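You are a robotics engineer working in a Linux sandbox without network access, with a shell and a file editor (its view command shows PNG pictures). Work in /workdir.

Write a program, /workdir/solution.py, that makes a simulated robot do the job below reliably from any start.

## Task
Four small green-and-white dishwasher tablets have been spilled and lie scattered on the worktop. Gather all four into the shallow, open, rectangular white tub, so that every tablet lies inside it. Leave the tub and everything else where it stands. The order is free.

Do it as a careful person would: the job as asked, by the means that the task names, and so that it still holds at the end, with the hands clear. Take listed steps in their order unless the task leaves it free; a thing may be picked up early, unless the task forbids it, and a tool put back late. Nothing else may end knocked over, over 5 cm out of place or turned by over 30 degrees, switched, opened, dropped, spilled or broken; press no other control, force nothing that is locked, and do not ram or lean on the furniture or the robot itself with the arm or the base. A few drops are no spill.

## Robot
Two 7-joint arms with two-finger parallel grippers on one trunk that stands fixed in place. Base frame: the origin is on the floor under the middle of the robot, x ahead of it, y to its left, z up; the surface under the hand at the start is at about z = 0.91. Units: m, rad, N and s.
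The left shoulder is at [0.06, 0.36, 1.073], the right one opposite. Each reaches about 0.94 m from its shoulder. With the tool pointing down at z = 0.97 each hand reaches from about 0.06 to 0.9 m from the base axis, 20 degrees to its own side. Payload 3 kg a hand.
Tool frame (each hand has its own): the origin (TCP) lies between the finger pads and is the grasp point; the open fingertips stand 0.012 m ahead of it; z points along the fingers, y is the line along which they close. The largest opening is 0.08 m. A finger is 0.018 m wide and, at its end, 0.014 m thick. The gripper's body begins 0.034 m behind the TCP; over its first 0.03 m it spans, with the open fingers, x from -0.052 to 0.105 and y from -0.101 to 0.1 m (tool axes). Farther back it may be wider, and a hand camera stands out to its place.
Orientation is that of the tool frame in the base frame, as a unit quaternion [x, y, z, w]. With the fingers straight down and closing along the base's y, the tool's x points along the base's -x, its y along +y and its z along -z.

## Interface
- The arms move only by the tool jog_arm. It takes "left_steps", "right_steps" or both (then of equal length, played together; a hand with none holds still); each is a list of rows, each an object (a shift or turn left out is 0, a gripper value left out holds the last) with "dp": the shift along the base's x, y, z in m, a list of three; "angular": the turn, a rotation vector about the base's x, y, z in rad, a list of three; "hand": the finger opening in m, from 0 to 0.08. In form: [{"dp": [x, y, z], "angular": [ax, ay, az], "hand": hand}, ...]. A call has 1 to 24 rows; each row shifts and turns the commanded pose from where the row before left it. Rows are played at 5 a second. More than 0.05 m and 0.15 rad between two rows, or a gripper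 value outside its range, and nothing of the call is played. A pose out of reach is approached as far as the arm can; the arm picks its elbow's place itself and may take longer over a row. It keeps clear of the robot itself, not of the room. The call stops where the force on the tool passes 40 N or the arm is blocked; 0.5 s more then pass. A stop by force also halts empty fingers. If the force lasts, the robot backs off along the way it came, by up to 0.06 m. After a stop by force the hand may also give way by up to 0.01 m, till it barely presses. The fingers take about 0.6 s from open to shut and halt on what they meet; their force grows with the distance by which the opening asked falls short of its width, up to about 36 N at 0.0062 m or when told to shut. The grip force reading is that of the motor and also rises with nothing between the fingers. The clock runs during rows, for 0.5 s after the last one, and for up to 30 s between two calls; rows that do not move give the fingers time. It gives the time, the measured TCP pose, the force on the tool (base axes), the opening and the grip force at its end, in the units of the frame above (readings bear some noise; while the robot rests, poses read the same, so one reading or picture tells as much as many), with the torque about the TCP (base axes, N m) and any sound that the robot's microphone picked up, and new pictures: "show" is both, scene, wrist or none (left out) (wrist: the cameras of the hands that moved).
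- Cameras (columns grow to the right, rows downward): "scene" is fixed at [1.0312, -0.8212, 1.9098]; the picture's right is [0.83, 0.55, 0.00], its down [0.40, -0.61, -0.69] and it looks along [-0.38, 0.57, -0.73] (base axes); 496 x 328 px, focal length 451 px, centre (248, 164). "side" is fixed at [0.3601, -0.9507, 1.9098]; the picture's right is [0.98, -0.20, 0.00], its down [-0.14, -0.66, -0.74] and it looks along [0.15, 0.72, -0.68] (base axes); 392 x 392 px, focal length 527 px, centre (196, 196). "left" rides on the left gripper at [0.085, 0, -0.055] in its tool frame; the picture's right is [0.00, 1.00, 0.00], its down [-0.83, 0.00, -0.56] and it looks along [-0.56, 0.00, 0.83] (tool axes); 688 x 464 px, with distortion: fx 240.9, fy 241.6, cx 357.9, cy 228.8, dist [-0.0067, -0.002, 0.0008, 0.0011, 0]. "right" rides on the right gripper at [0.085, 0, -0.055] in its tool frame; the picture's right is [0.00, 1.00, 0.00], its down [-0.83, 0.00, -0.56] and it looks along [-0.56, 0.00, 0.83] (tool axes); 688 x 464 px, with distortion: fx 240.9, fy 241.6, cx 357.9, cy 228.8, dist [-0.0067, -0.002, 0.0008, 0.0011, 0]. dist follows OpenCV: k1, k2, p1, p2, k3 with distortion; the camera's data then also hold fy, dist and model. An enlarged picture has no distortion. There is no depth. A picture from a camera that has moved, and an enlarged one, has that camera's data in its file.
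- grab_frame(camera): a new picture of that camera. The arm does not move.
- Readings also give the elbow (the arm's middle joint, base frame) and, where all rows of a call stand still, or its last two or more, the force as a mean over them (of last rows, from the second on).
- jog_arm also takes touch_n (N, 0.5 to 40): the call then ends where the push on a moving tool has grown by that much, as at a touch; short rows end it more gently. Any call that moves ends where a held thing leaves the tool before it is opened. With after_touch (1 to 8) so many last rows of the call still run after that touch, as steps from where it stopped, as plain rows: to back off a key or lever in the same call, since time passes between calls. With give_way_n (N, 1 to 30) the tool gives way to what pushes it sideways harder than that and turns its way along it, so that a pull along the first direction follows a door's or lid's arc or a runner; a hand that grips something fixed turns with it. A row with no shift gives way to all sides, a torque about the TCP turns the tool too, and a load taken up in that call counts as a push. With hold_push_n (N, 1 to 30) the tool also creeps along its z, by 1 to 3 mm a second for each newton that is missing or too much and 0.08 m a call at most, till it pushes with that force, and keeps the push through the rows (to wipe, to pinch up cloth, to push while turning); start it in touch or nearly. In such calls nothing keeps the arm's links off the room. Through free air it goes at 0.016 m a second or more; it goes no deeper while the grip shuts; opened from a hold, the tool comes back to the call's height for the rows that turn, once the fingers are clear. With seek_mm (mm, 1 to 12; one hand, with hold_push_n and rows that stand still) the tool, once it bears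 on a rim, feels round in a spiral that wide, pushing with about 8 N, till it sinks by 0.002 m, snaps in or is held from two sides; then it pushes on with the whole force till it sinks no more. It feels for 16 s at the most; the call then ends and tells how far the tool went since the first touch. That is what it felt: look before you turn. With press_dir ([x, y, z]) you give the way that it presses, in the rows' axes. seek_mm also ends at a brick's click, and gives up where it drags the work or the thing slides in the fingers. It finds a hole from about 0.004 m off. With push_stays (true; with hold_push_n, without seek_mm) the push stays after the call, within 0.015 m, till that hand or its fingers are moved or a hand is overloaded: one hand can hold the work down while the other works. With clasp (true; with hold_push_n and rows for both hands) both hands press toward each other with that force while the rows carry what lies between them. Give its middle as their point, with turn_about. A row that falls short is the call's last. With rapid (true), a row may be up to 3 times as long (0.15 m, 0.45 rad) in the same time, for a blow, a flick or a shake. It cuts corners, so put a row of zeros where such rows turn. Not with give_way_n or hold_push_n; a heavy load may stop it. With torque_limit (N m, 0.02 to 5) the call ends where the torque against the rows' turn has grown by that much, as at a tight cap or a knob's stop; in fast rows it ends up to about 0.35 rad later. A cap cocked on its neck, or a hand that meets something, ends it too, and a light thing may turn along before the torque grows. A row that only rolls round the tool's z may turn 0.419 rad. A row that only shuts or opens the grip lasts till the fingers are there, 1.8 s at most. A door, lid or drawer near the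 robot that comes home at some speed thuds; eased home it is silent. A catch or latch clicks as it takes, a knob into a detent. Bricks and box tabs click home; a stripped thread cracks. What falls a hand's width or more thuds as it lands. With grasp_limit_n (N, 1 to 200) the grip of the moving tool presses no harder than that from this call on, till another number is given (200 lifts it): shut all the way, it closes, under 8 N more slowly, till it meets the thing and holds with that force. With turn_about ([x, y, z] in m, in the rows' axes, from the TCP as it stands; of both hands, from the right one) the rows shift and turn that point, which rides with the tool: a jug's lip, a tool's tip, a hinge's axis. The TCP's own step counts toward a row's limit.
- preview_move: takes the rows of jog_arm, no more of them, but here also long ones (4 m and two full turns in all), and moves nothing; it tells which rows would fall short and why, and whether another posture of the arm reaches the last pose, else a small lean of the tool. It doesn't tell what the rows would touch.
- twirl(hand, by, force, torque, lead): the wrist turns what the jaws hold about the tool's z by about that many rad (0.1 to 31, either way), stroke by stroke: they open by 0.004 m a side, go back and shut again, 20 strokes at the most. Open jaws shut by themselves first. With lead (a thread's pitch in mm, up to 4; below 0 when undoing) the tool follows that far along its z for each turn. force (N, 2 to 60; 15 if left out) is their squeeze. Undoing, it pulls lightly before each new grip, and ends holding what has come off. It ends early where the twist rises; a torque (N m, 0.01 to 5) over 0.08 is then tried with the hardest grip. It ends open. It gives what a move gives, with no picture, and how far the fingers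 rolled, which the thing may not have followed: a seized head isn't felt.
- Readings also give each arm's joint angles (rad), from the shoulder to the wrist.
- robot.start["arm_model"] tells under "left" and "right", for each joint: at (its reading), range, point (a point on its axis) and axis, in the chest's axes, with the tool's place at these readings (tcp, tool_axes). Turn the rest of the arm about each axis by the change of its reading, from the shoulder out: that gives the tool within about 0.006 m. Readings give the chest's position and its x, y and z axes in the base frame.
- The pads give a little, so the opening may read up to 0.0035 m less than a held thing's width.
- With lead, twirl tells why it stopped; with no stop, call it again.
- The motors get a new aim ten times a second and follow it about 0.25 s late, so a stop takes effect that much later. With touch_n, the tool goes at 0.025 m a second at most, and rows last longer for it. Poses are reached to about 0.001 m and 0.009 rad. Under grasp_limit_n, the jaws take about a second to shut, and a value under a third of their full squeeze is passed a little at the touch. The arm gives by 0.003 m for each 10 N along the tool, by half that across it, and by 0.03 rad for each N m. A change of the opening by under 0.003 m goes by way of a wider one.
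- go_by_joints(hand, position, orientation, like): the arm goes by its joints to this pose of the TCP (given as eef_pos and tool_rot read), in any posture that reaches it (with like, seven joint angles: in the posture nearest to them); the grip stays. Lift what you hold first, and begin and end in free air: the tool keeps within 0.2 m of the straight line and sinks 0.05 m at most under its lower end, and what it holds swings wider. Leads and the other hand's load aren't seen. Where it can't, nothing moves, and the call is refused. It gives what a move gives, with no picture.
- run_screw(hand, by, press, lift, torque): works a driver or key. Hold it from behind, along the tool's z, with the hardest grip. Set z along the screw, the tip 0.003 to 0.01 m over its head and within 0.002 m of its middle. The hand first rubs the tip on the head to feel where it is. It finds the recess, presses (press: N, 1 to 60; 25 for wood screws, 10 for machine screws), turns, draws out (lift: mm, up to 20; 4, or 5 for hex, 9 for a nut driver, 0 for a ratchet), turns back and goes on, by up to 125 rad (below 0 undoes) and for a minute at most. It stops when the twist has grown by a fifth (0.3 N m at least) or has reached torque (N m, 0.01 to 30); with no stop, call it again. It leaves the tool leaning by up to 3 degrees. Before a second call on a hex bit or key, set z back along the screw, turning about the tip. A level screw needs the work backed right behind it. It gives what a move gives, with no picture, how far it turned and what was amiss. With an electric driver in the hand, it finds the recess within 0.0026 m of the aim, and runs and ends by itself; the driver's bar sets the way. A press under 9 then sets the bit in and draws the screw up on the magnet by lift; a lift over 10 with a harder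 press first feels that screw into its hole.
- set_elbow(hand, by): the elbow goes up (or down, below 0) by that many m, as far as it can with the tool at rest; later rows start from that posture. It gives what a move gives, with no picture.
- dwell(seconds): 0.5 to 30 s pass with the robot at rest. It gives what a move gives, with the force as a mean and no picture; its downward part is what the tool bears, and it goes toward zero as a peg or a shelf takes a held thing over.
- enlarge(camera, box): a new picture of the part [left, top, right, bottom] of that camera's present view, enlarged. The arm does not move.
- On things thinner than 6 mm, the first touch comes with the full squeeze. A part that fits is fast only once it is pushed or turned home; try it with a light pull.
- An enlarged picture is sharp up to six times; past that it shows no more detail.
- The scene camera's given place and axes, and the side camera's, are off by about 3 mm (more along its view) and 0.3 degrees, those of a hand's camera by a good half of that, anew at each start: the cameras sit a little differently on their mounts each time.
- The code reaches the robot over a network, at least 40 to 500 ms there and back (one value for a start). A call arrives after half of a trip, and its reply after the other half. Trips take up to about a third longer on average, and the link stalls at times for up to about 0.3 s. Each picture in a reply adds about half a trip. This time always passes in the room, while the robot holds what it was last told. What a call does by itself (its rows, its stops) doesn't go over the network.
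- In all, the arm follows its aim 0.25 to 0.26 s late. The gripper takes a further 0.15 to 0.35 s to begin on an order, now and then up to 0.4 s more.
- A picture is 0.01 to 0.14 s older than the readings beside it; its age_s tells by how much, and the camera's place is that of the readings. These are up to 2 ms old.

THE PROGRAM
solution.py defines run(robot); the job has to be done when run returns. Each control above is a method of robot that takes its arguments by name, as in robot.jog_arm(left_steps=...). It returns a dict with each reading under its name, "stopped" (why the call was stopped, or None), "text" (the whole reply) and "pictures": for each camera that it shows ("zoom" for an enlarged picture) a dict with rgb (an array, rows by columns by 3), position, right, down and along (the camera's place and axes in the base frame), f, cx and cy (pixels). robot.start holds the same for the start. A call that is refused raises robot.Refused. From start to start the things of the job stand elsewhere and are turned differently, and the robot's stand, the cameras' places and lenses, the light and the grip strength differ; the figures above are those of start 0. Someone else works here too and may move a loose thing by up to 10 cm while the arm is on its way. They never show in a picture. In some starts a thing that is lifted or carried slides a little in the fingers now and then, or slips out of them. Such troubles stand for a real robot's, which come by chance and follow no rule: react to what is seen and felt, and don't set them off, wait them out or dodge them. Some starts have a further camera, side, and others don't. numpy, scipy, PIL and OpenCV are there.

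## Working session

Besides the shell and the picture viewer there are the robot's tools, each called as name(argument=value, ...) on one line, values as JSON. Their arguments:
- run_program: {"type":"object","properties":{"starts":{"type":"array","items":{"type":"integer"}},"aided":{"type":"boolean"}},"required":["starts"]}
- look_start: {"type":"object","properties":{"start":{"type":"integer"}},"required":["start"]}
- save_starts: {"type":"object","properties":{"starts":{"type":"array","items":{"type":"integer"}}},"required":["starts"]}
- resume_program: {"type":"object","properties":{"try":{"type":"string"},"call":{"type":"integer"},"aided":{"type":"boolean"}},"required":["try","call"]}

Start 0 reads:
clock: 0.0
left_eef_pos: [0.614, 0.1422, 1.2556]
left_tool_rot: [0.0, 1.0, 0.0, 0.0]
left_ft_force: [0.5, 0.0, -0.6]
left_torque: [-0.01, -0.01, -0.04]
left_opening: 0.0799
left_finger_force: 0.1
left_joint angles: [0.271, 0.136, 0.115, 1.421, -0.016, 1.585, 0.384]
left_elbow: [0.1776, 0.3169, 1.3763]
right_eef_pos: [0.457, -0.253, 1.1893]
right_tool_rot: [0.0, 1.0, 0.0, 0.0]
right_ft_force: [0.2, -0.2, -0.2]
right_torque: [0.02, 0.01, 0.04]
right_opening: 0.08
right_finger_force: 0.0
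right_joint angles: [0.115, -0.475, 0.12, 2.241, 0.056, 1.372, 0.211]
right_elbow: [-0.015, -0.3564, 1.3925]
chest position: [-0.0, -0.0, 1.0731]
chest axes: [[1.0, 0.0, 0.0], [0.0, 1.0, 0.0], [0.0, 0.0, 1.0]]
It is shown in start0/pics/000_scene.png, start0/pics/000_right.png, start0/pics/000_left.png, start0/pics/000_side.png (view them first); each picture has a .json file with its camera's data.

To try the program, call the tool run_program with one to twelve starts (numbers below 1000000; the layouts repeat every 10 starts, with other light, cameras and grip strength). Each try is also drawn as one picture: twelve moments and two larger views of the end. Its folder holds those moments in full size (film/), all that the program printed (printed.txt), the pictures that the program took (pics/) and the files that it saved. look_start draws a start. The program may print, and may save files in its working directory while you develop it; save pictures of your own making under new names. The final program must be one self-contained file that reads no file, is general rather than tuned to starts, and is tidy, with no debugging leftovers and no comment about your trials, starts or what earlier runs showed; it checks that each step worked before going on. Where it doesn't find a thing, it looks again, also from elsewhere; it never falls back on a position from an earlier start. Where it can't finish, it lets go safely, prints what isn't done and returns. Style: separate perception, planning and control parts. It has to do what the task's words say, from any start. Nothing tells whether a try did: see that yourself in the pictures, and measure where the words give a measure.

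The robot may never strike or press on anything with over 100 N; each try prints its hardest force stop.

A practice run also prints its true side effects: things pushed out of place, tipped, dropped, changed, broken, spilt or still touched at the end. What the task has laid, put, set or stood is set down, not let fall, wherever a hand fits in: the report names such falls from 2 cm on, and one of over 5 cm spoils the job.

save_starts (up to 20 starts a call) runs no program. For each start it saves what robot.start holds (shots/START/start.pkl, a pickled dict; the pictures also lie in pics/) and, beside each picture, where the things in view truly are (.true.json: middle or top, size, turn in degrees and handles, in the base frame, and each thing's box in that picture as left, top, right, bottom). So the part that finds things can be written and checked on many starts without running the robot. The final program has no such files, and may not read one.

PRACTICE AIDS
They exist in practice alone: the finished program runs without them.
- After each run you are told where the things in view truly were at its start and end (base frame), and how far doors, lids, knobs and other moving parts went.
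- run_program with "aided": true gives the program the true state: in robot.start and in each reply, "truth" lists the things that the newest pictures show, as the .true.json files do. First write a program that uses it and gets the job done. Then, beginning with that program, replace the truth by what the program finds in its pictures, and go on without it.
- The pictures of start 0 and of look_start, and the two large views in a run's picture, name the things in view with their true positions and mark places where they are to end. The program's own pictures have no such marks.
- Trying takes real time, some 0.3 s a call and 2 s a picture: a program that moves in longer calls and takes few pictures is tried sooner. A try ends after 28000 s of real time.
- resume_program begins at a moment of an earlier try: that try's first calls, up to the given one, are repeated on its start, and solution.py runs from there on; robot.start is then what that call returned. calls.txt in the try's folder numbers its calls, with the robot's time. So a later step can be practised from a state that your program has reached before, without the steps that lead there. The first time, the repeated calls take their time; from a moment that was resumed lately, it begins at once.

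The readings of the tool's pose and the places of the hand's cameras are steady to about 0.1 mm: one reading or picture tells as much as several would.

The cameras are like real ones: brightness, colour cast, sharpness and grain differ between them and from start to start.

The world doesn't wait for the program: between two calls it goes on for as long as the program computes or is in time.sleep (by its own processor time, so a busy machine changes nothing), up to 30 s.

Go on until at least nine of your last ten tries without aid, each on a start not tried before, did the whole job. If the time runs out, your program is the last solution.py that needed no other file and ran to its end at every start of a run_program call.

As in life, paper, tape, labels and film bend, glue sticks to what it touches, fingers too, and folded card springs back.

```bash
cd /workdir; ls -laR . | head -50; cat start0/pics/*.json
```

```text
.:
total 16
drwxr-xr-x  4 agent agent 4096 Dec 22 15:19 .
drwxr-xr-x 22 root  root  4096 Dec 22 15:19 ..
drwxr-xr-x  2 agent agent 4096 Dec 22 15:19 pics
drwxr-xr-x  3 agent agent 4096 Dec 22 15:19 start0

./pics:
total 8
drwxr-xr-x 2 agent agent 4096 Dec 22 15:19 .
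drwxr-xr-x 4 agent agent 4096 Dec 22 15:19 ..

./start0:
total 12
drwxr-xr-x 3 agent agent 4096 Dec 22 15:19 .
drwxr-xr-x 4 agent agent 4096 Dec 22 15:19 ..
drwxr-xr-x 2 agent agent 4096 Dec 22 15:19 pics

./start0/pics:
total 1320
drwxr-xr-x 2 agent agent   4096 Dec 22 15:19 .
drwxr-xr-x 3 agent agent   4096 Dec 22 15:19 ..
-rw-r--r-- 1 agent agent    271 Jan  1  1970 000_left.json
-rw-r--r-- 1 agent agent 406009 Jan  1  1970 000_left.png
-rw-r--r-- 1 agent agent    272 Jan  1  1970 000_right.json
-rw-r--r-- 1 agent agent 402567 Jan  1  1970 000_right.png
-rw-r--r-- 1 agent agent    198 Jan  1  1970 000_scene.json
-rw-r--r-- 1 agent agent 254237 Jan  1  1970 000_scene.png
-rw-r--r-- 1 agent agent    199 Jan  1  1970 000_side.json
-rw-r--r-- 1 agent agent 252404 Jan  1  1970 000_side.png
{"position": [0.529, 0.1417, 1.3107], "right": [0.0005, 1.0, 0.0011], "down": [0.8275, -0.001, 0.5614], "along": [0.5614, 0.0007, -0.8275], "f": 240.9, "cx": 357.9, "cy": 228.8, "fy": 241.6, "dist": [-0.0067, -0.002, 0.0008, 0.0011, 0], "model": "radial", "age_s": 0.037}{"position": [0.3701, -0.2527, 1.2436], "right": [0.0006, 1.0, 0.001], "down": [0.8275, -0.001, 0.5615], "along": [0.5615, 0.0004, -0.8275], "f": 240.9, "cx": 357.9, "cy": 228.8, "fy": 241.6, "dist": [-0.0067, -0.002, 0.0008, 0.0011, 0], "model": "radial", "age_s": 0.048}{"position": [1.0312, -0.8212, 1.9098], "right": [0.8327, 0.5538, 0.0], "down": [0.4032, -0.6062, -0.6855], "along": [-0.3796, 0.5708, -0.7281], "f": 450.6, "cx": 248.0, "cy": 164.0, "age_s": 0.036}{"position": [0.3601, -0.9507, 1.9098], "right": [0.9798, -0.2001, 0.0], "down": [-0.1353, -0.6628, -0.7365], "along": [0.1473, 0.7216, -0.6764], "f": 527.2, "cx": 196.0, "cy": 196.0, "age_s": 0.022}
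```

View /workdir/start0/pics/000_scene.png

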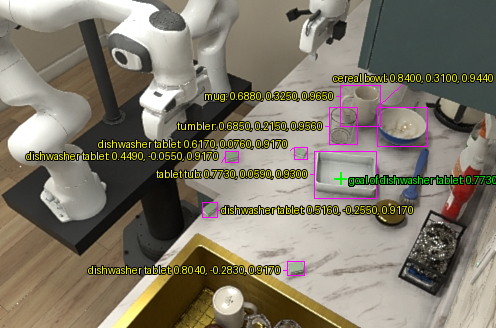

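View /workdir/start0/pics/000_right.png

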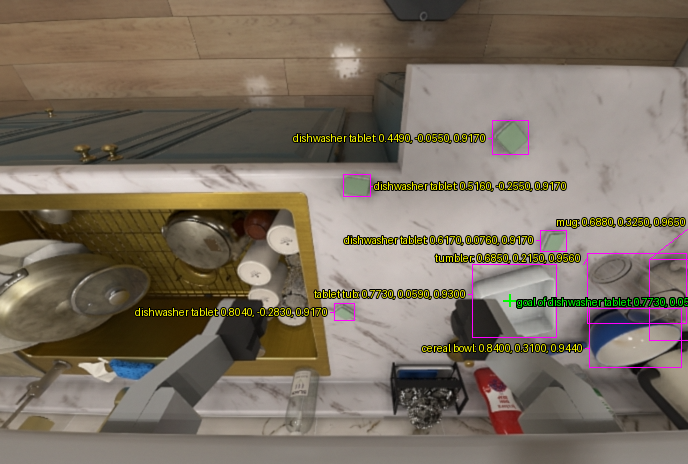

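View /workdir/start0/pics/000_left.png

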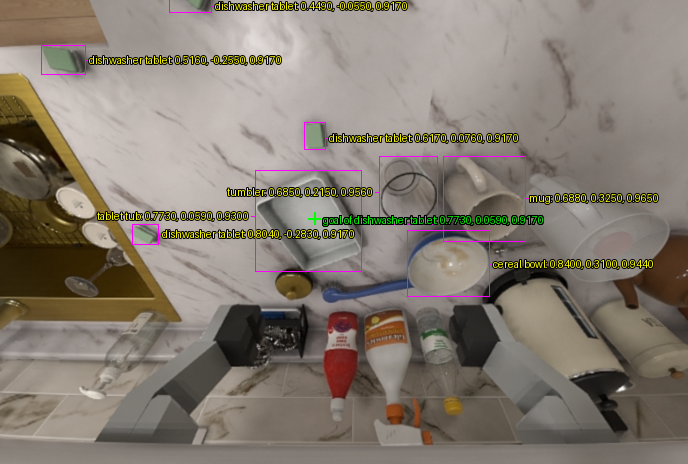

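View /workdir/start0/pics/000_side.png

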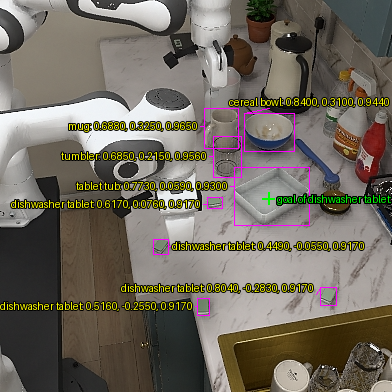

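save_starts(starts=[0,1,2,3,4,5,6,7,8,9,10,11,12,13,14,15,16,17,18,19])

```text
shots/0: start.pkl, pics/000_scene.true.json, pics/000_right.true.json, pics/000_left.true.json, pics/000_side.true.json
shots/1: start.pkl, pics/000_scene.true.json, pics/000_right.true.json, pics/000_left.true.json, pics/000_side.true.json
shots/2: start.pkl, pics/000_scene.true.json, pics/000_right.true.json, pics/000_left.true.json, pics/000_side.true.json
shots/3: start.pkl, pics/000_scene.true.json, pics/000_right.true.json, pics/000_left.true.json, pics/000_side.true.json
shots/4: start.pkl, pics/000_scene.true.json, pics/000_right.true.json, pics/000_left.true.json, pics/000_side.true.json
shots/5: start.pkl, pics/000_scene.true.json, pics/000_right.true.json, pics/000_left.true.json, pics/000_side.true.json
shots/6: start.pkl, pics/000_scene.true.json, pics/000_right.true.json, pics/000_left.true.json, pics/000_side.true.json
shots/7: start.pkl, pics/000_scene.true.json, pics/000_right.true.json, pics/000_left.true.json, pics/000_side.true.json
shots/8: start.pkl, pics/000_scene.true.json, pics/000_right.true.json, pics/000_left.true.json, pics/000_side.true.json
shots/9: start.pkl, pics/000_scene.true.json, pics/000_right.true.json, pics/000_left.true.json, pics/000_side.true.json
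shots/10: start.pkl, pics/000_scene.true.json, pics/000_right.true.json, pics/000_left.true.json, pics/000_side.true.json
shots/11: start.pkl, pics/000_scene.true.json, pics/000_right.true.json, pics/000_left.true.json, pics/000_side.true.json
shots/12: start.pkl, pics/000_scene.true.json, pics/000_right.true.json, pics/000_left.true.json, pics/000_side.true.json
shots/13: start.pkl, pics/000_scene.true.json, pics/000_right.true.json, pics/000_left.true.json, pics/000_side.true.json
shots/14: start.pkl, pics/000_scene.true.json, pics/000_right.true.json, pics/000_left.true.json, pics/000_side.true.json
shots/15: start.pkl, pics/000_scene.true.json, pics/000_right.true.json, pics/000_left.true.json, pics/000_side.true.json
shots/16: start.pkl, pics/000_scene.true.json, pics/000_right.true.json, pics/000_left.true.json, pics/000_side.true.json
shots/17: start.pkl, pics/000_scene.true.json, pics/000_right.true.json, pics/000_left.true.json, pics/000_side.true.json
shots/18: start.pkl, pics/000_scene.true.json, pics/000_right.true.json, pics/000_left.true.json, pics/000_side.true.json
shots/19: start.pkl, pics/000_scene.true.json, pics/000_right.true.json, pics/000_left.true.json, pics/000_side.true.json
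```

```bash
cd /workdir; ls -R shots/0; cat shots/0/pics/000_scene.true.json; echo; python3 -c "
import pickle
s=pickle.load(open('shots/0/start.pkl','rb'))
for k,v in s.items():
    if k=='pictures':
        for c,p in v.items(): print(c,{a:(b.shape if a=='rgb' else b) for a,b in p.items()})
    else: print(k,repr(v))
"; nproc; python3 -c "import cv2,scipy,numpy,sys;print(cv2.__version__,scipy.__version__,numpy.__version__,sys.version)"; pip list 2>/dev/null
```

```text
shots/0:
pics
start.pkl

shots/0/pics:
000_left.json
000_left.png
000_left.true.json
000_right.json
000_right.png
000_right.true.json
000_scene.json
000_scene.png
000_scene.true.json
000_side.json
000_side.png
000_side.true.json
{"time_s": 0.0, "things": [{"name": "dishwasher tablet", "centre": [0.804, -0.283, 0.917], "size": [0.036, 0.026, 0.015], "yaw": -134.0, "tilt": 0, "foot_top_z": [0.91, 0.925], "box": [287, 261, 304, 275]}, {"name": "tablet tub", "centre": [0.773, 0.059, 0.93], "size": [0.13, 0.17, 0.04], "yaw": 114.0, "tilt": 0, "foot_top_z": [0.91, 0.95], "box": [314, 151, 376, 198]}, {"name": "dishwasher tablet", "centre": [0.516, -0.255, 0.917], "size": [0.036, 0.026, 0.015], "yaw": -99.0, "tilt": 0, "foot_top_z": [0.91, 0.925], "box": [202, 202, 217, 217]}, {"name": "dishwasher tablet", "centre": [0.617, 0.076, 0.917], "size": [0.036, 0.026, 0.015], "yaw": -176.0, "tilt": 0, "foot_top_z": [0.91, 0.925], "box": [294, 147, 307, 159]}, {"name": "dishwasher tablet", "centre": [0.449, -0.055, 0.917], "size": [0.036, 0.026, 0.015], "yaw": 50.0, "tilt": 0, "foot_top_z": [0.91, 0.925], "box": [225, 151, 238, 162]}, {"name": "tumbler", "centre": [0.685, 0.215, 0.956], "size": [0.08, 0.078, 0.092], "yaw": -90.0, "tilt": 0, "foot_top_z": [0.91, 1.002], "box": [329, 107, 357, 144]}, {"name": "mug", "centre":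 [0.688, 0.325, 0.965], "size": [0.119, 0.08, 0.11], "yaw": -150.0, "tilt": 0, "foot_top_z": [0.91, 1.02], "handles": [[0.643, 0.299, 0.97]], "box": [340, 85, 380, 126]}, {"name": "cereal bowl", "centre": [0.84, 0.31, 0.944], "size": [0.15, 0.148, 0.068], "yaw": -90.0, "tilt": 0, "foot_top_z": [0.91, 0.978], "box": [377, 107, 427, 146]}]}
stopped None
text 'clock: 0.0\nleft_eef_pos: [0.614, 0.1422, 1.2556]\nleft_tool_rot: [0.0, 1.0, 0.0, 0.0]\nleft_ft_force: [0.5, 0.0, -0.6]\nleft_torque: [-0.01, -0.01, -0.04]\nleft_opening: 0.0799\nleft_finger_force: 0.1\nleft_joint angles: [0.271, 0.136, 0.115, 1.421, -0.016, 1.585, 0.384]\nleft_elbow: [0.1776, 0.3169, 1.3763]\nright_eef_pos: [0.457, -0.253, 1.1893]\nright_tool_rot: [0.0, 1.0, 0.0, 0.0]\nright_ft_force: [0.2, -0.2, -0.2]\nright_torque: [0.02, 0.01, 0.04]\nright_opening: 0.08\nright_finger_force: 0.0\nright_joint angles: [0.115, -0.475, 0.12, 2.241, 0.056, 1.372, 0.211]\nright_elbow: [-0.015, -0.3564, 1.3925]\nchest position: [-0.0, -0.0, 1.0731]\nchest axes: [[1.0, 0.0, 0.0], [0.0, 1.0, 0.0], [0.0, 0.0, 1.0]]'
clock 0.0
left_eef_pos [0.614, 0.1422, 1.2556]
left_tool_rot [0.0, 1.0, 0.0, 0.0]
left_ft_force [0.5, 0.0, -0.6]
left_torque [-0.01, -0.01, -0.04]
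left_opening 0.0799
left_finger_force 0.1
left_joint angles [0.271, 0.136, 0.115, 1.421, -0.016, 1.585, 0.384]
left_elbow [0.1776, 0.3169, 1.3763]
right_eef_pos [0.457, -0.253, 1.1893]
right_tool_rot [0.0, 1.0, 0.0, 0.0]
right_ft_force [0.2, -0.2, -0.2]
right_torque [0.02, 0.01, 0.04]
right_opening 0.08
right_finger_force 0.0
right_joint angles [0.115, -0.475, 0.12, 2.241, 0.056, 1.372, 0.211]
right_elbow [-0.015, -0.3564, 1.3925]
chest position [-0.0, -0.0, 1.0731]
chest axes [[1.0, 0.0, 0.0], [0.0, 1.0, 0.0], [0.0, 0.0, 1.0]]
scene {'position': array([ 1.0312, -0.8212,  1.9098]), 'right': array([0.8327, 0.5538, 0.    ]), 'down': array([ 0.4032, -0.6062, -0.6855]), 'along': array([-0.3796,  0.5708, -0.7281]), 'f': 450.6, 'cx': 248.0, 'cy': 164.0, 'age_s': 0.036, 'rgb': (328, 496, 3)}
right {'position': array([ 0.3701, -0.2527,  1.2436]), 'right': array([6.e-04, 1.e+00, 1.e-03]), 'down': array([ 0.8275, -0.001 ,  0.5615]), 'along': array([ 5.615e-01,  4.000e-04, -8.275e-01]), 'f': 240.9, 'cx': 357.9, 'cy': 228.8, 'fy': 241.6, 'dist': array([-0.0067, -0.002 ,  0.0008,  0.0011,  0.    ]), 'model': 'radial', 'age_s': 0.048, 'rgb': (464, 688, 3)}
left {'position': array([0.529 , 0.1417, 1.3107]), 'right': array([5.0e-04, 1.0e+00, 1.1e-03]), 'down': array([ 0.8275, -0.001 ,  0.5614]), 'along': array([ 5.614e-01,  7.000e-04, -8.275e-01]), 'f': 240.9, 'cx': 357.9, 'cy': 228.8, 'fy': 241.6, 'dist': array([-0.0067, -0.002 ,  0.0008,  0.0011,  0.    ]), 'model': 'radial', 'age_s': 0.037, 'rgb': (464, 688, 3)}
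side {'position': array([ 0.3601, -0.9507,  1.9098]), 'right': array([ 0.9798, -0.2001,  0.    ]), 'down': array([-0.1353, -0.6628, -0.7365]), 'along': array([ 0.1473,  0.7216, -0.6764]), 'f': 527.2, 'cx': 196.0, 'cy': 196.0, 'age_s': 0.022, 'rgb': (392, 392, 3)}
arm_model {'left': {'at': [0.27053, 0.13666, 0.11537, 1.4214, -0.01571, 1.58441, 0.3845], 'range': [[-2.86234, 2.86234], [-1.72788, 1.72788], [-2.86234, 2.86234], [0.10472, 3.03687], [-2.86234, 2.86234], [-0.57596, 3.12414], [-3.64774, 2.07694]], 'point': [[0.06, 0.36, 0.0], [0.06, 0.36, 0.0], [0.1015, 0.3485, 0.3131], [0.1772, 0.3177, 0.3019], [0.5326, 0.1752, 0.3896], [0.5326, 0.1752, 0.3896], [0.6141, 0.1422, 0.2826]], 'axis': [[0.0, 0.0, -1.0], [0.2672, 0.9636, 0.0], [-0.1313, 0.0364, -0.9907], [0.3753, 0.9268, -0.0157], [-0.9269, 0.3751, -0.0136], [0.3751, 0.927, 0.0], [0.0, 0.0, 1.0]], 'slides': [False, False, False, False, False, False, False], 'tcp': [0.6141, 0.1422, 0.1826], 'tool_axes': [[-1.0, 0.0, 0.0], [0.0, 1.0, 0.0], [0.0, 0.0, -1.0]]}, 'right': {'at': [0.11572, -0.47421, 0.12025, 2.24153, 0.05585, 1.37165, 0.21171], 'range': [[-2.86234, 2.86234], [-1.72788, 1.72788], [-2.86234, 2.86234], [0.10472, 3.03687], [-2.86234, 2.86234], [-0.57596, 3.12414], [-3.64774, 2.07694]], 'point': [[0.06, -0.36, 0.0], [0.06, -0.36, 0.0], [-0.0833, -0.3767, 0.2811], [-0.0121, -0.3584, 0.3185], [0.3709, -0.2714, 0.3233], [0.3709, -0.2714, 0.3233], [0.4569, -0.2529, 0.2163]], 'axis': [[0.0, 0.0, 1.0], [-0.1155, 0.9933, 0.0], [-0.4535, -0.0527, 0.8897], [-0.2207, 0.9738, -0.0548], [0.9583, 0.206, -0.1979], [-0.2102, 0.9777, 0.0], [-0.0001, 0.0, -1.0]], 'slides': [False, False, False, False, False, False, False], 'tcp': [0.4569, -0.2529, 0.1163], 'tool_axes': [[-1.0, -0.0001, 0.0001], [-0.0001, 1.0, 0.0], [-0.0001, 0.0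, -1.0]]}}
2
4.12.0 1.16.1 2.3.5 3.13.15 (main, Aug  5 2026, 12:25:43) [GCC 15.3.0]
```

```bash
cd /workdir; cat > dump.py <<'E'
import pickle,json,glob,numpy as np,cv2
for i in range(20):
    s=pickle.load(open(f'shots/{i}/start.pkl','rb'))
    th={}
    for f in glob.glob(f'shots/{i}/pics/*.true.json'):
        for t in json.load(open(f))['things']:
            th[(t['name'],tuple(t['centre']))]=t
    print(i,s['left_eef_pos'],s['right_eef_pos'],s['left_tool_rot'],s['right_tool_rot'],s['chest position'],list(s['pictures']), s['pictures']['scene']['position'], s['pictures']['left']['f'],s['pictures']['left']['rgb'].shape)
    for k in sorted(th):
        t=th[k]; print('    ',t['name'],t['centre'],t['size'],t['yaw'],t['tilt'],t['foot_top_z'])
E
python3 dump.py
cat > mont.py <<'E'
import pickle,numpy as np,cv2
for g in range(5):
    rows=[]
    for i in range(g*2,g*2+2):
        s=pickle.load(open(f'shots/{i}/start.pkl','rb'))
        ims=[]
        for c in ['scene','left','right']:
            im=s['pictures'][c]['rgb']
            im=cv2.resize(im,(688,464))
            ims.append(im)
        rows.append(np.hstack(ims))
    cv2.imwrite(f'/tmp/m{g}.png',np.vstack(rows)[:,:,::-1])
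E
python3 mont.py
```

```text
0 [0.614, 0.1422, 1.2556] [0.457, -0.253, 1.1893] [0.0, 1.0, 0.0, 0.0] [0.0, 1.0, 0.0, 0.0] [-0.0, -0.0, 1.0731] ['scene', 'right', 'left', 'side'] [ 1.0312 -0.8212  1.9098] 240.9 (464, 688, 3)
     cereal bowl [0.84, 0.31, 0.944] [0.15, 0.148, 0.068] -90.0 0 [0.91, 0.978]
     dishwasher tablet [0.449, -0.055, 0.917] [0.036, 0.026, 0.015] 50.0 0 [0.91, 0.925]
     dishwasher tablet [0.516, -0.255, 0.917] [0.036, 0.026, 0.015] -99.0 0 [0.91, 0.925]
     dishwasher tablet [0.617, 0.076, 0.917] [0.036, 0.026, 0.015] -176.0 0 [0.91, 0.925]
     dishwasher tablet [0.804, -0.283, 0.917] [0.036, 0.026, 0.015] -134.0 0 [0.91, 0.925]
     mug [0.688, 0.325, 0.965] [0.119, 0.08, 0.11] -150.0 0 [0.91, 1.02]
     tablet tub [0.773, 0.059, 0.93] [0.13, 0.17, 0.04] 114.0 0 [0.91, 0.95]
     tumbler [0.685, 0.215, 0.956] [0.08, 0.078, 0.092] -90.0 0 [0.91, 1.002]
1 [0.5737, 0.1725, 1.2393] [0.4581, -0.3049, 1.223] [0.0, 1.0, 0.0, 0.0] [0.0, 1.0, 0.0, 0.0] [-0.0, -0.0001, 1.0731] ['scene', 'right', 'left', 'side'] [0.6842 0.6925 1.5775] 240.9 (464, 688, 3)
     cereal bowl [0.79, 0.26, 0.944] [0.15, 0.148, 0.068] -90.0 0 [0.91, 0.978]
     dishwasher tablet [0.391, 0.254, 0.917] [0.036, 0.026, 0.015] -150.0 0 [0.91, 0.925]
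     dishwasher tablet [0.392, -0.129, 0.917] [0.036, 0.026, 0.015] -139.0 0 [0.91, 0.925]
     dishwasher tablet [0.607, -0.313, 0.917] [0.036, 0.026, 0.015] 165.0 0 [0.91, 0.925]
     dishwasher tablet [0.653, -0.256, 0.917] [0.036, 0.026, 0.015] 44.0 0 [0.91, 0.925]
     measuring jug [0.675, 0.435, 0.982] [0.173, 0.12, 0.145] -130.0 0 [0.91, 1.055]
     mug [0.638, 0.275, 0.965] [0.119, 0.08, 0.11] -150.0 0 [0.91, 1.02]Traceback (most recent call last):
  File "/workdir/dump.py", line 10, in <module>
    t=th[k]; print('    ',t['name'],t['centre'],t['size'],t['yaw'],t['tilt'],t['foot_top_z'])
                                                ~^^^^^^^^
KeyError: 'size'
```

```bash
cd /workdir; cat > dump.py <<'E'
import pickle,json,glob,numpy as np,cv2
for i in range(20):
    s=pickle.load(open(f'shots/{i}/start.pkl','rb'))
    th={}
    for f in glob.glob(f'shots/{i}/pics/*.true.json'):
        for t in json.load(open(f))['things']:
            th[(t['name'],tuple(t.get('centre',[])))]=t
    print(i,s['left_eef_pos'],s['right_eef_pos'],s['chest position'][2],len(s['pictures']), s['pictures']['scene']['position'],s['pictures']['scene']['f'], s['pictures']['left']['f'])
    if i>=12: continue
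    for k in sorted(th):
        t=th[k]
        if 'size' in t: print('    ',t['name'][-10:],t['centre'],t['size'] if i<2 or 'tub' in t['name'] else '',t['yaw'])
        else: print('    ',t)
E
python3 dump.py
```

```text
0 [0.614, 0.1422, 1.2556] [0.457, -0.253, 1.1893] 1.0731 4 [ 1.0312 -0.8212  1.9098] 450.6 240.9
     ereal bowl [0.84, 0.31, 0.944] [0.15, 0.148, 0.068] -90.0
     her tablet [0.449, -0.055, 0.917] [0.036, 0.026, 0.015] 50.0
     her tablet [0.516, -0.255, 0.917] [0.036, 0.026, 0.015] -99.0
     her tablet [0.617, 0.076, 0.917] [0.036, 0.026, 0.015] -176.0
     her tablet [0.804, -0.283, 0.917] [0.036, 0.026, 0.015] -134.0
     mug [0.688, 0.325, 0.965] [0.119, 0.08, 0.11] -150.0
     tablet tub [0.773, 0.059, 0.93] [0.13, 0.17, 0.04] 114.0
     tumbler [0.685, 0.215, 0.956] [0.08, 0.078, 0.092] -90.0
1 [0.5737, 0.1725, 1.2393] [0.4581, -0.3049, 1.223] 1.0731 4 [0.6842 0.6925 1.5775] 450.6 240.9
     ereal bowl [0.79, 0.26, 0.944] [0.15, 0.148, 0.068] -90.0
     her tablet [0.391, 0.254, 0.917] [0.036, 0.026, 0.015] -150.0
     her tablet [0.392, -0.129, 0.917] [0.036, 0.026, 0.015] -139.0
     her tablet [0.607, -0.313, 0.917] [0.036, 0.026, 0.015] 165.0
     her tablet [0.653, -0.256, 0.917] [0.036, 0.026, 0.015] 44.0
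     suring jug [0.675, 0.435, 0.982] [0.173, 0.12, 0.145] -130.0
     mug [0.638, 0.275, 0.965] [0.119, 0.08, 0.11] -150.0
     {'name': 'spray bottle trigger', 'centre': [1.002, 0.199, 1.135], 'handles': [[1.0, 0.206, 1.13]], 'moves': 'turns', 'axis': [-0.94, -0.34, 0.0], 'pivot': [1.004, 0.196, 1.158], 'now': -0.0, 'shut_open': [0.0, 20.0], 'box': [370, 403, 380, 436]}
     tablet tub [0.673, -0.026, 0.93] [0.13, 0.17, 0.04] -177.0
     tumbler [0.635, 0.165, 0.956] [0.08, 0.078, 0.092] -90.0
2 [0.5356, 0.1765, 1.2537] [0.5003, -0.3031, 1.2213] 1.0732 4 [ 0.9102 -0.5001  1.6271] 365.3 240.9
     ereal bowl [0.79, 0.26, 0.944]  -90.0
     her tablet [0.387, 0.007, 0.917]  -70.0
     her tablet [0.42, 0.112, 0.917]  -27.0
     her tablet [0.503, 0.02, 0.917]  -147.0
     her tablet [0.612, -0.291, 0.917]  -101.0
     suring jug [0.675, 0.435, 0.982]  -130.0
     mug [0.638, 0.275, 0.965]  -150.0
     tablet tub [0.699, 0.019, 0.93] [0.13, 0.17, 0.04] 107.0
     tumbler [0.635, 0.165, 0.956]  -90.0
3 [0.5872, 0.1958, 1.2656] [0.524, -0.3076, 1.27] 1.0731 4 [ 0.1126 -0.7398  1.5365] 444.7 240.9
     ereal bowl [0.84, 0.31, 0.944]  -90.0
     her tablet [0.392, 0.091, 0.917]  -174.0
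     her tablet [0.424, 0.211, 0.917]  156.0
     her tablet [0.606, -0.285, 0.917]  11.0
     her tablet [0.777, -0.274, 0.917]  124.0
     suring jug [0.725, 0.485, 0.982]  -130.0
     mug [0.688, 0.325, 0.965]  -150.0
     tablet tub [0.631, -0.058, 0.93] [0.13, 0.17, 0.04] -163.0
     tumbler [0.685, 0.215, 0.956]  -90.0
4 [0.5254, 0.285, 1.2646] [0.5973, -0.2844, 1.2478] 1.0729 4 [0.1095 0.6509 1.5617] 384.4 240.9
     her tablet [0.405, 0.263, 0.917]  -80.0
     her tablet [0.529, 0.059, 0.917]  64.0
     her tablet [0.618, -0.076, 0.917]  156.0
     her tablet [0.712, -0.187, 0.917]  -78.0
     suring jug [0.725, 0.485, 0.982]  -130.0
     mug [0.688, 0.325, 0.965]  -150.0
     tablet tub [0.759, 0.028, 0.93] [0.13, 0.17, 0.04] 138.0
     tumbler [0.685, 0.215, 0.956]  -90.0
5 [0.5504, 0.1387, 1.21] [0.4931, -0.4031, 1.2362] 1.0729 4 [ 0.8082 -0.5694  1.6803] 424.9 240.9
     ereal bowl [0.79, 0.26, 0.944]  -90.0
     her tablet [0.487, -0.147, 0.917]  -11.0
     her tablet [0.506, -0.082, 0.917]  66.0
     her tablet [0.546, -0.212, 0.917]  92.0
     her tablet [0.778, -0.175, 0.917]  -105.0
     suring jug [0.675, 0.435, 0.982]  -130.0
     mug [0.638, 0.275, 0.965]  -150.0
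     tablet tub [0.67, -0.076, 0.93] [0.13, 0.17, 0.04] -172.0
     tumbler [0.635, 0.165, 0.956]  -90.0
6 [0.4941, 0.2127, 1.2118] [0.5564, -0.2655, 1.1836] 1.0732 4 [ 0.9239 -0.3988  1.6885] 354.6 240.9
     ereal bowl [0.79, 0.36, 0.944]  -90.0
     her tablet [0.362, -0.016, 0.917]  -80.0
     her tablet [0.414, 0.302, 0.917]  -22.0
     her tablet [0.497, -0.228, 0.917]  54.0
     her tablet [0.797, -0.049, 0.917]  -177.0
     suring jug [0.675, 0.535, 0.982]  -130.0
     mug [0.638, 0.375, 0.965]  -150.0
     mug [0.651, -0.351, 0.772]  29.0
     tablet tub [0.586, 0.025, 0.93] [0.13, 0.17, 0.04] 68.0
     tumbler [0.635, 0.265, 0.956]  -90.0
7 [0.5861, 0.3149, 1.262] [0.5026, -0.1502, 1.2619] 1.073 4 [ 0.7001 -0.5713  1.7539] 328.3 240.9
     ereal bowl [0.84, 0.31, 0.944]  -90.0
     her tablet [0.537, 0.155, 0.917]  -171.0
     her tablet [0.567, 0.297, 0.917]  136.0
     her tablet [0.729, -0.152, 0.917]  -117.0
     her tablet [0.745, -0.308, 0.917]  -14.0
     suring jug [0.725, 0.485, 0.982]  -130.0
     mug [0.688, 0.325, 0.965]  -150.0
     tablet tub [0.687, 0.046, 0.93] [0.13, 0.17, 0.04] 77.0
     tumbler [0.685, 0.215, 0.956]  -90.0
8 [0.6237, 0.193, 1.2631] [0.5037, -0.254, 1.1666] 1.0729 4 [ 0.9166 -0.6049  1.6026] 381.4 240.9
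     ereal bowl [0.84, 0.31, 0.944]  -90.0
     her tablet [0.405, -0.002, 0.917]  -85.0
     her tablet [0.484, 0.0, 0.917]  -171.0
     her tablet [0.524, -0.149, 0.917]  -143.0
     her tablet [0.608, -0.296, 0.917]  144.0
     suring jug [0.725, 0.485, 0.982]  -130.0
     mug [0.688, 0.325, 0.965]  -150.0
     tablet tub [0.771, 0.014, 0.93] [0.13, 0.17, 0.04] -51.0
     tumbler [0.685, 0.215, 0.956]  -90.0
9 [0.4711, 0.1155, 1.2321] [0.4993, -0.281, 1.1733] 1.073 4 [ 0.972  -0.4975  1.6608] 352.2 240.9
     her tablet [0.526, -0.07, 0.917]  -120.0
     her tablet [0.707, 0.11, 0.917]  164.0
     her tablet [0.726, -0.209, 0.917]  -12.0
     her tablet [0.796, -0.251, 0.917]  -178.0
     mug [0.688, 0.325, 0.965]  -150.0
     tablet tub [0.664, -0.034, 0.93] [0.13, 0.17, 0.04] 177.0
     tumbler [0.685, 0.215, 0.956]  -90.0
10 [0.6182, 0.1814, 1.2215] [0.4825, -0.3451, 1.1695] 1.073 4 [ 0.9365 -0.9039  1.8823] 450.6 240.9
     ereal bowl [0.84, 0.31, 0.944]  -90.0
     dish brush [0.95, 0.18, 0.93]  -84.0
     her tablet [0.449, -0.055, 0.917]  50.0
     her tablet [0.516, -0.255, 0.917]  -99.0
     her tablet [0.617, 0.076, 0.917]  -176.0
     her tablet [0.804, -0.283, 0.917]  -134.0
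     suring jug [0.725, 0.485, 0.982]  -130.0
     mug [0.688, 0.325, 0.965]  -150.0
     mug [0.701, -0.401, 0.772]  29.0
     {'name': 'spray bottle trigger', 'centre': [1.053, 0.249, 1.135], 'handles': [[1.05, 0.256, 1.13]], 'moves': 'turns', 'axis': [-0.94, -0.34, 0.0], 'pivot': [1.054, 0.245, 1.158], 'now': -0.0, 'shut_open': [0.0, 20.0], 'box': [397, 416, 404, 430]}
     tablet tub [0.773, 0.059, 0.93] [0.13, 0.17, 0.04] 114.0
     tumbler [0.685, 0.215, 0.956]  -90.0
11 [0.5144, 0.1023, 1.1732] [0.4713, -0.3251, 1.203] 1.0729 4 [0.6353 0.7321 1.5376] 450.6 240.9
     ereal bowl [0.79, 0.26, 0.944]  -90.0
     her tablet [0.391, 0.254, 0.917]  -150.0
     her tablet [0.392, -0.129, 0.917]  -139.0
     her tablet [0.607, -0.313, 0.917]  165.0
     her tablet [0.653, -0.256, 0.917]  44.0
     suring jug [0.675, 0.435, 0.982]  -130.0
     mug [0.638, 0.275, 0.965]  -150.0
     tablet tub [0.673, -0.026, 0.93] [0.13, 0.17, 0.04] -177.0
     tumbler [0.635, 0.165, 0.956]  -90.0
     {'name': 'wide unit top drawer', 'centre': [0.546, 0.042, 0.729], 'handles': [[0.323, 0.042, 0.753]], 'moves': 'slides', 'axis': [-1.0, 0.0, 0.0], 'now': 0.0, 'shut_open': [0.0, 0.42]}
12 [0.5362, 0.1737, 1.2255] [0.5387, -0.2202, 1.242] 1.0731 4 [ 0.9047 -0.4564  1.6653] 397.1 240.9
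13 [0.6069, 0.1755, 1.1874] [0.4746, -0.2933, 1.2636] 1.073 4 [ 0.9146 -0.3621  1.8159] 297.8 240.9
14 [0.6367, 0.2453, 1.18] [0.5846, -0.1768, 1.2261] 1.073 4 [ 0.548  -0.9818  1.7724] 450.6 240.9
15 [0.478, 0.0834, 1.2346] [0.4508, -0.3106, 1.2191] 1.0729 4 [ 0.7246 -0.5175  1.7421] 434.8 240.9
16 [0.5216, 0.2466, 1.2082] [0.6502, -0.2002, 1.2061] 1.073 4 [ 0.4051 -0.6625  1.591 ] 450.6 240.9
17 [0.5097, 0.1719, 1.1752] [0.6223, -0.2951, 1.184] 1.0731 4 [ 1.0125 -0.6083  1.5292] 351.6 240.9
18 [0.5727, 0.1778, 1.251] [0.4274, -0.2869, 1.1918] 1.0728 4 [ 0.8352 -0.5622  1.7015] 383.0 240.9
19 [0.5956, 0.1489, 1.1836] [0.5421, -0.2873, 1.2566] 1.0732 4 [ 0.3207 -0.7027  1.5768] 450.6 240.9
```

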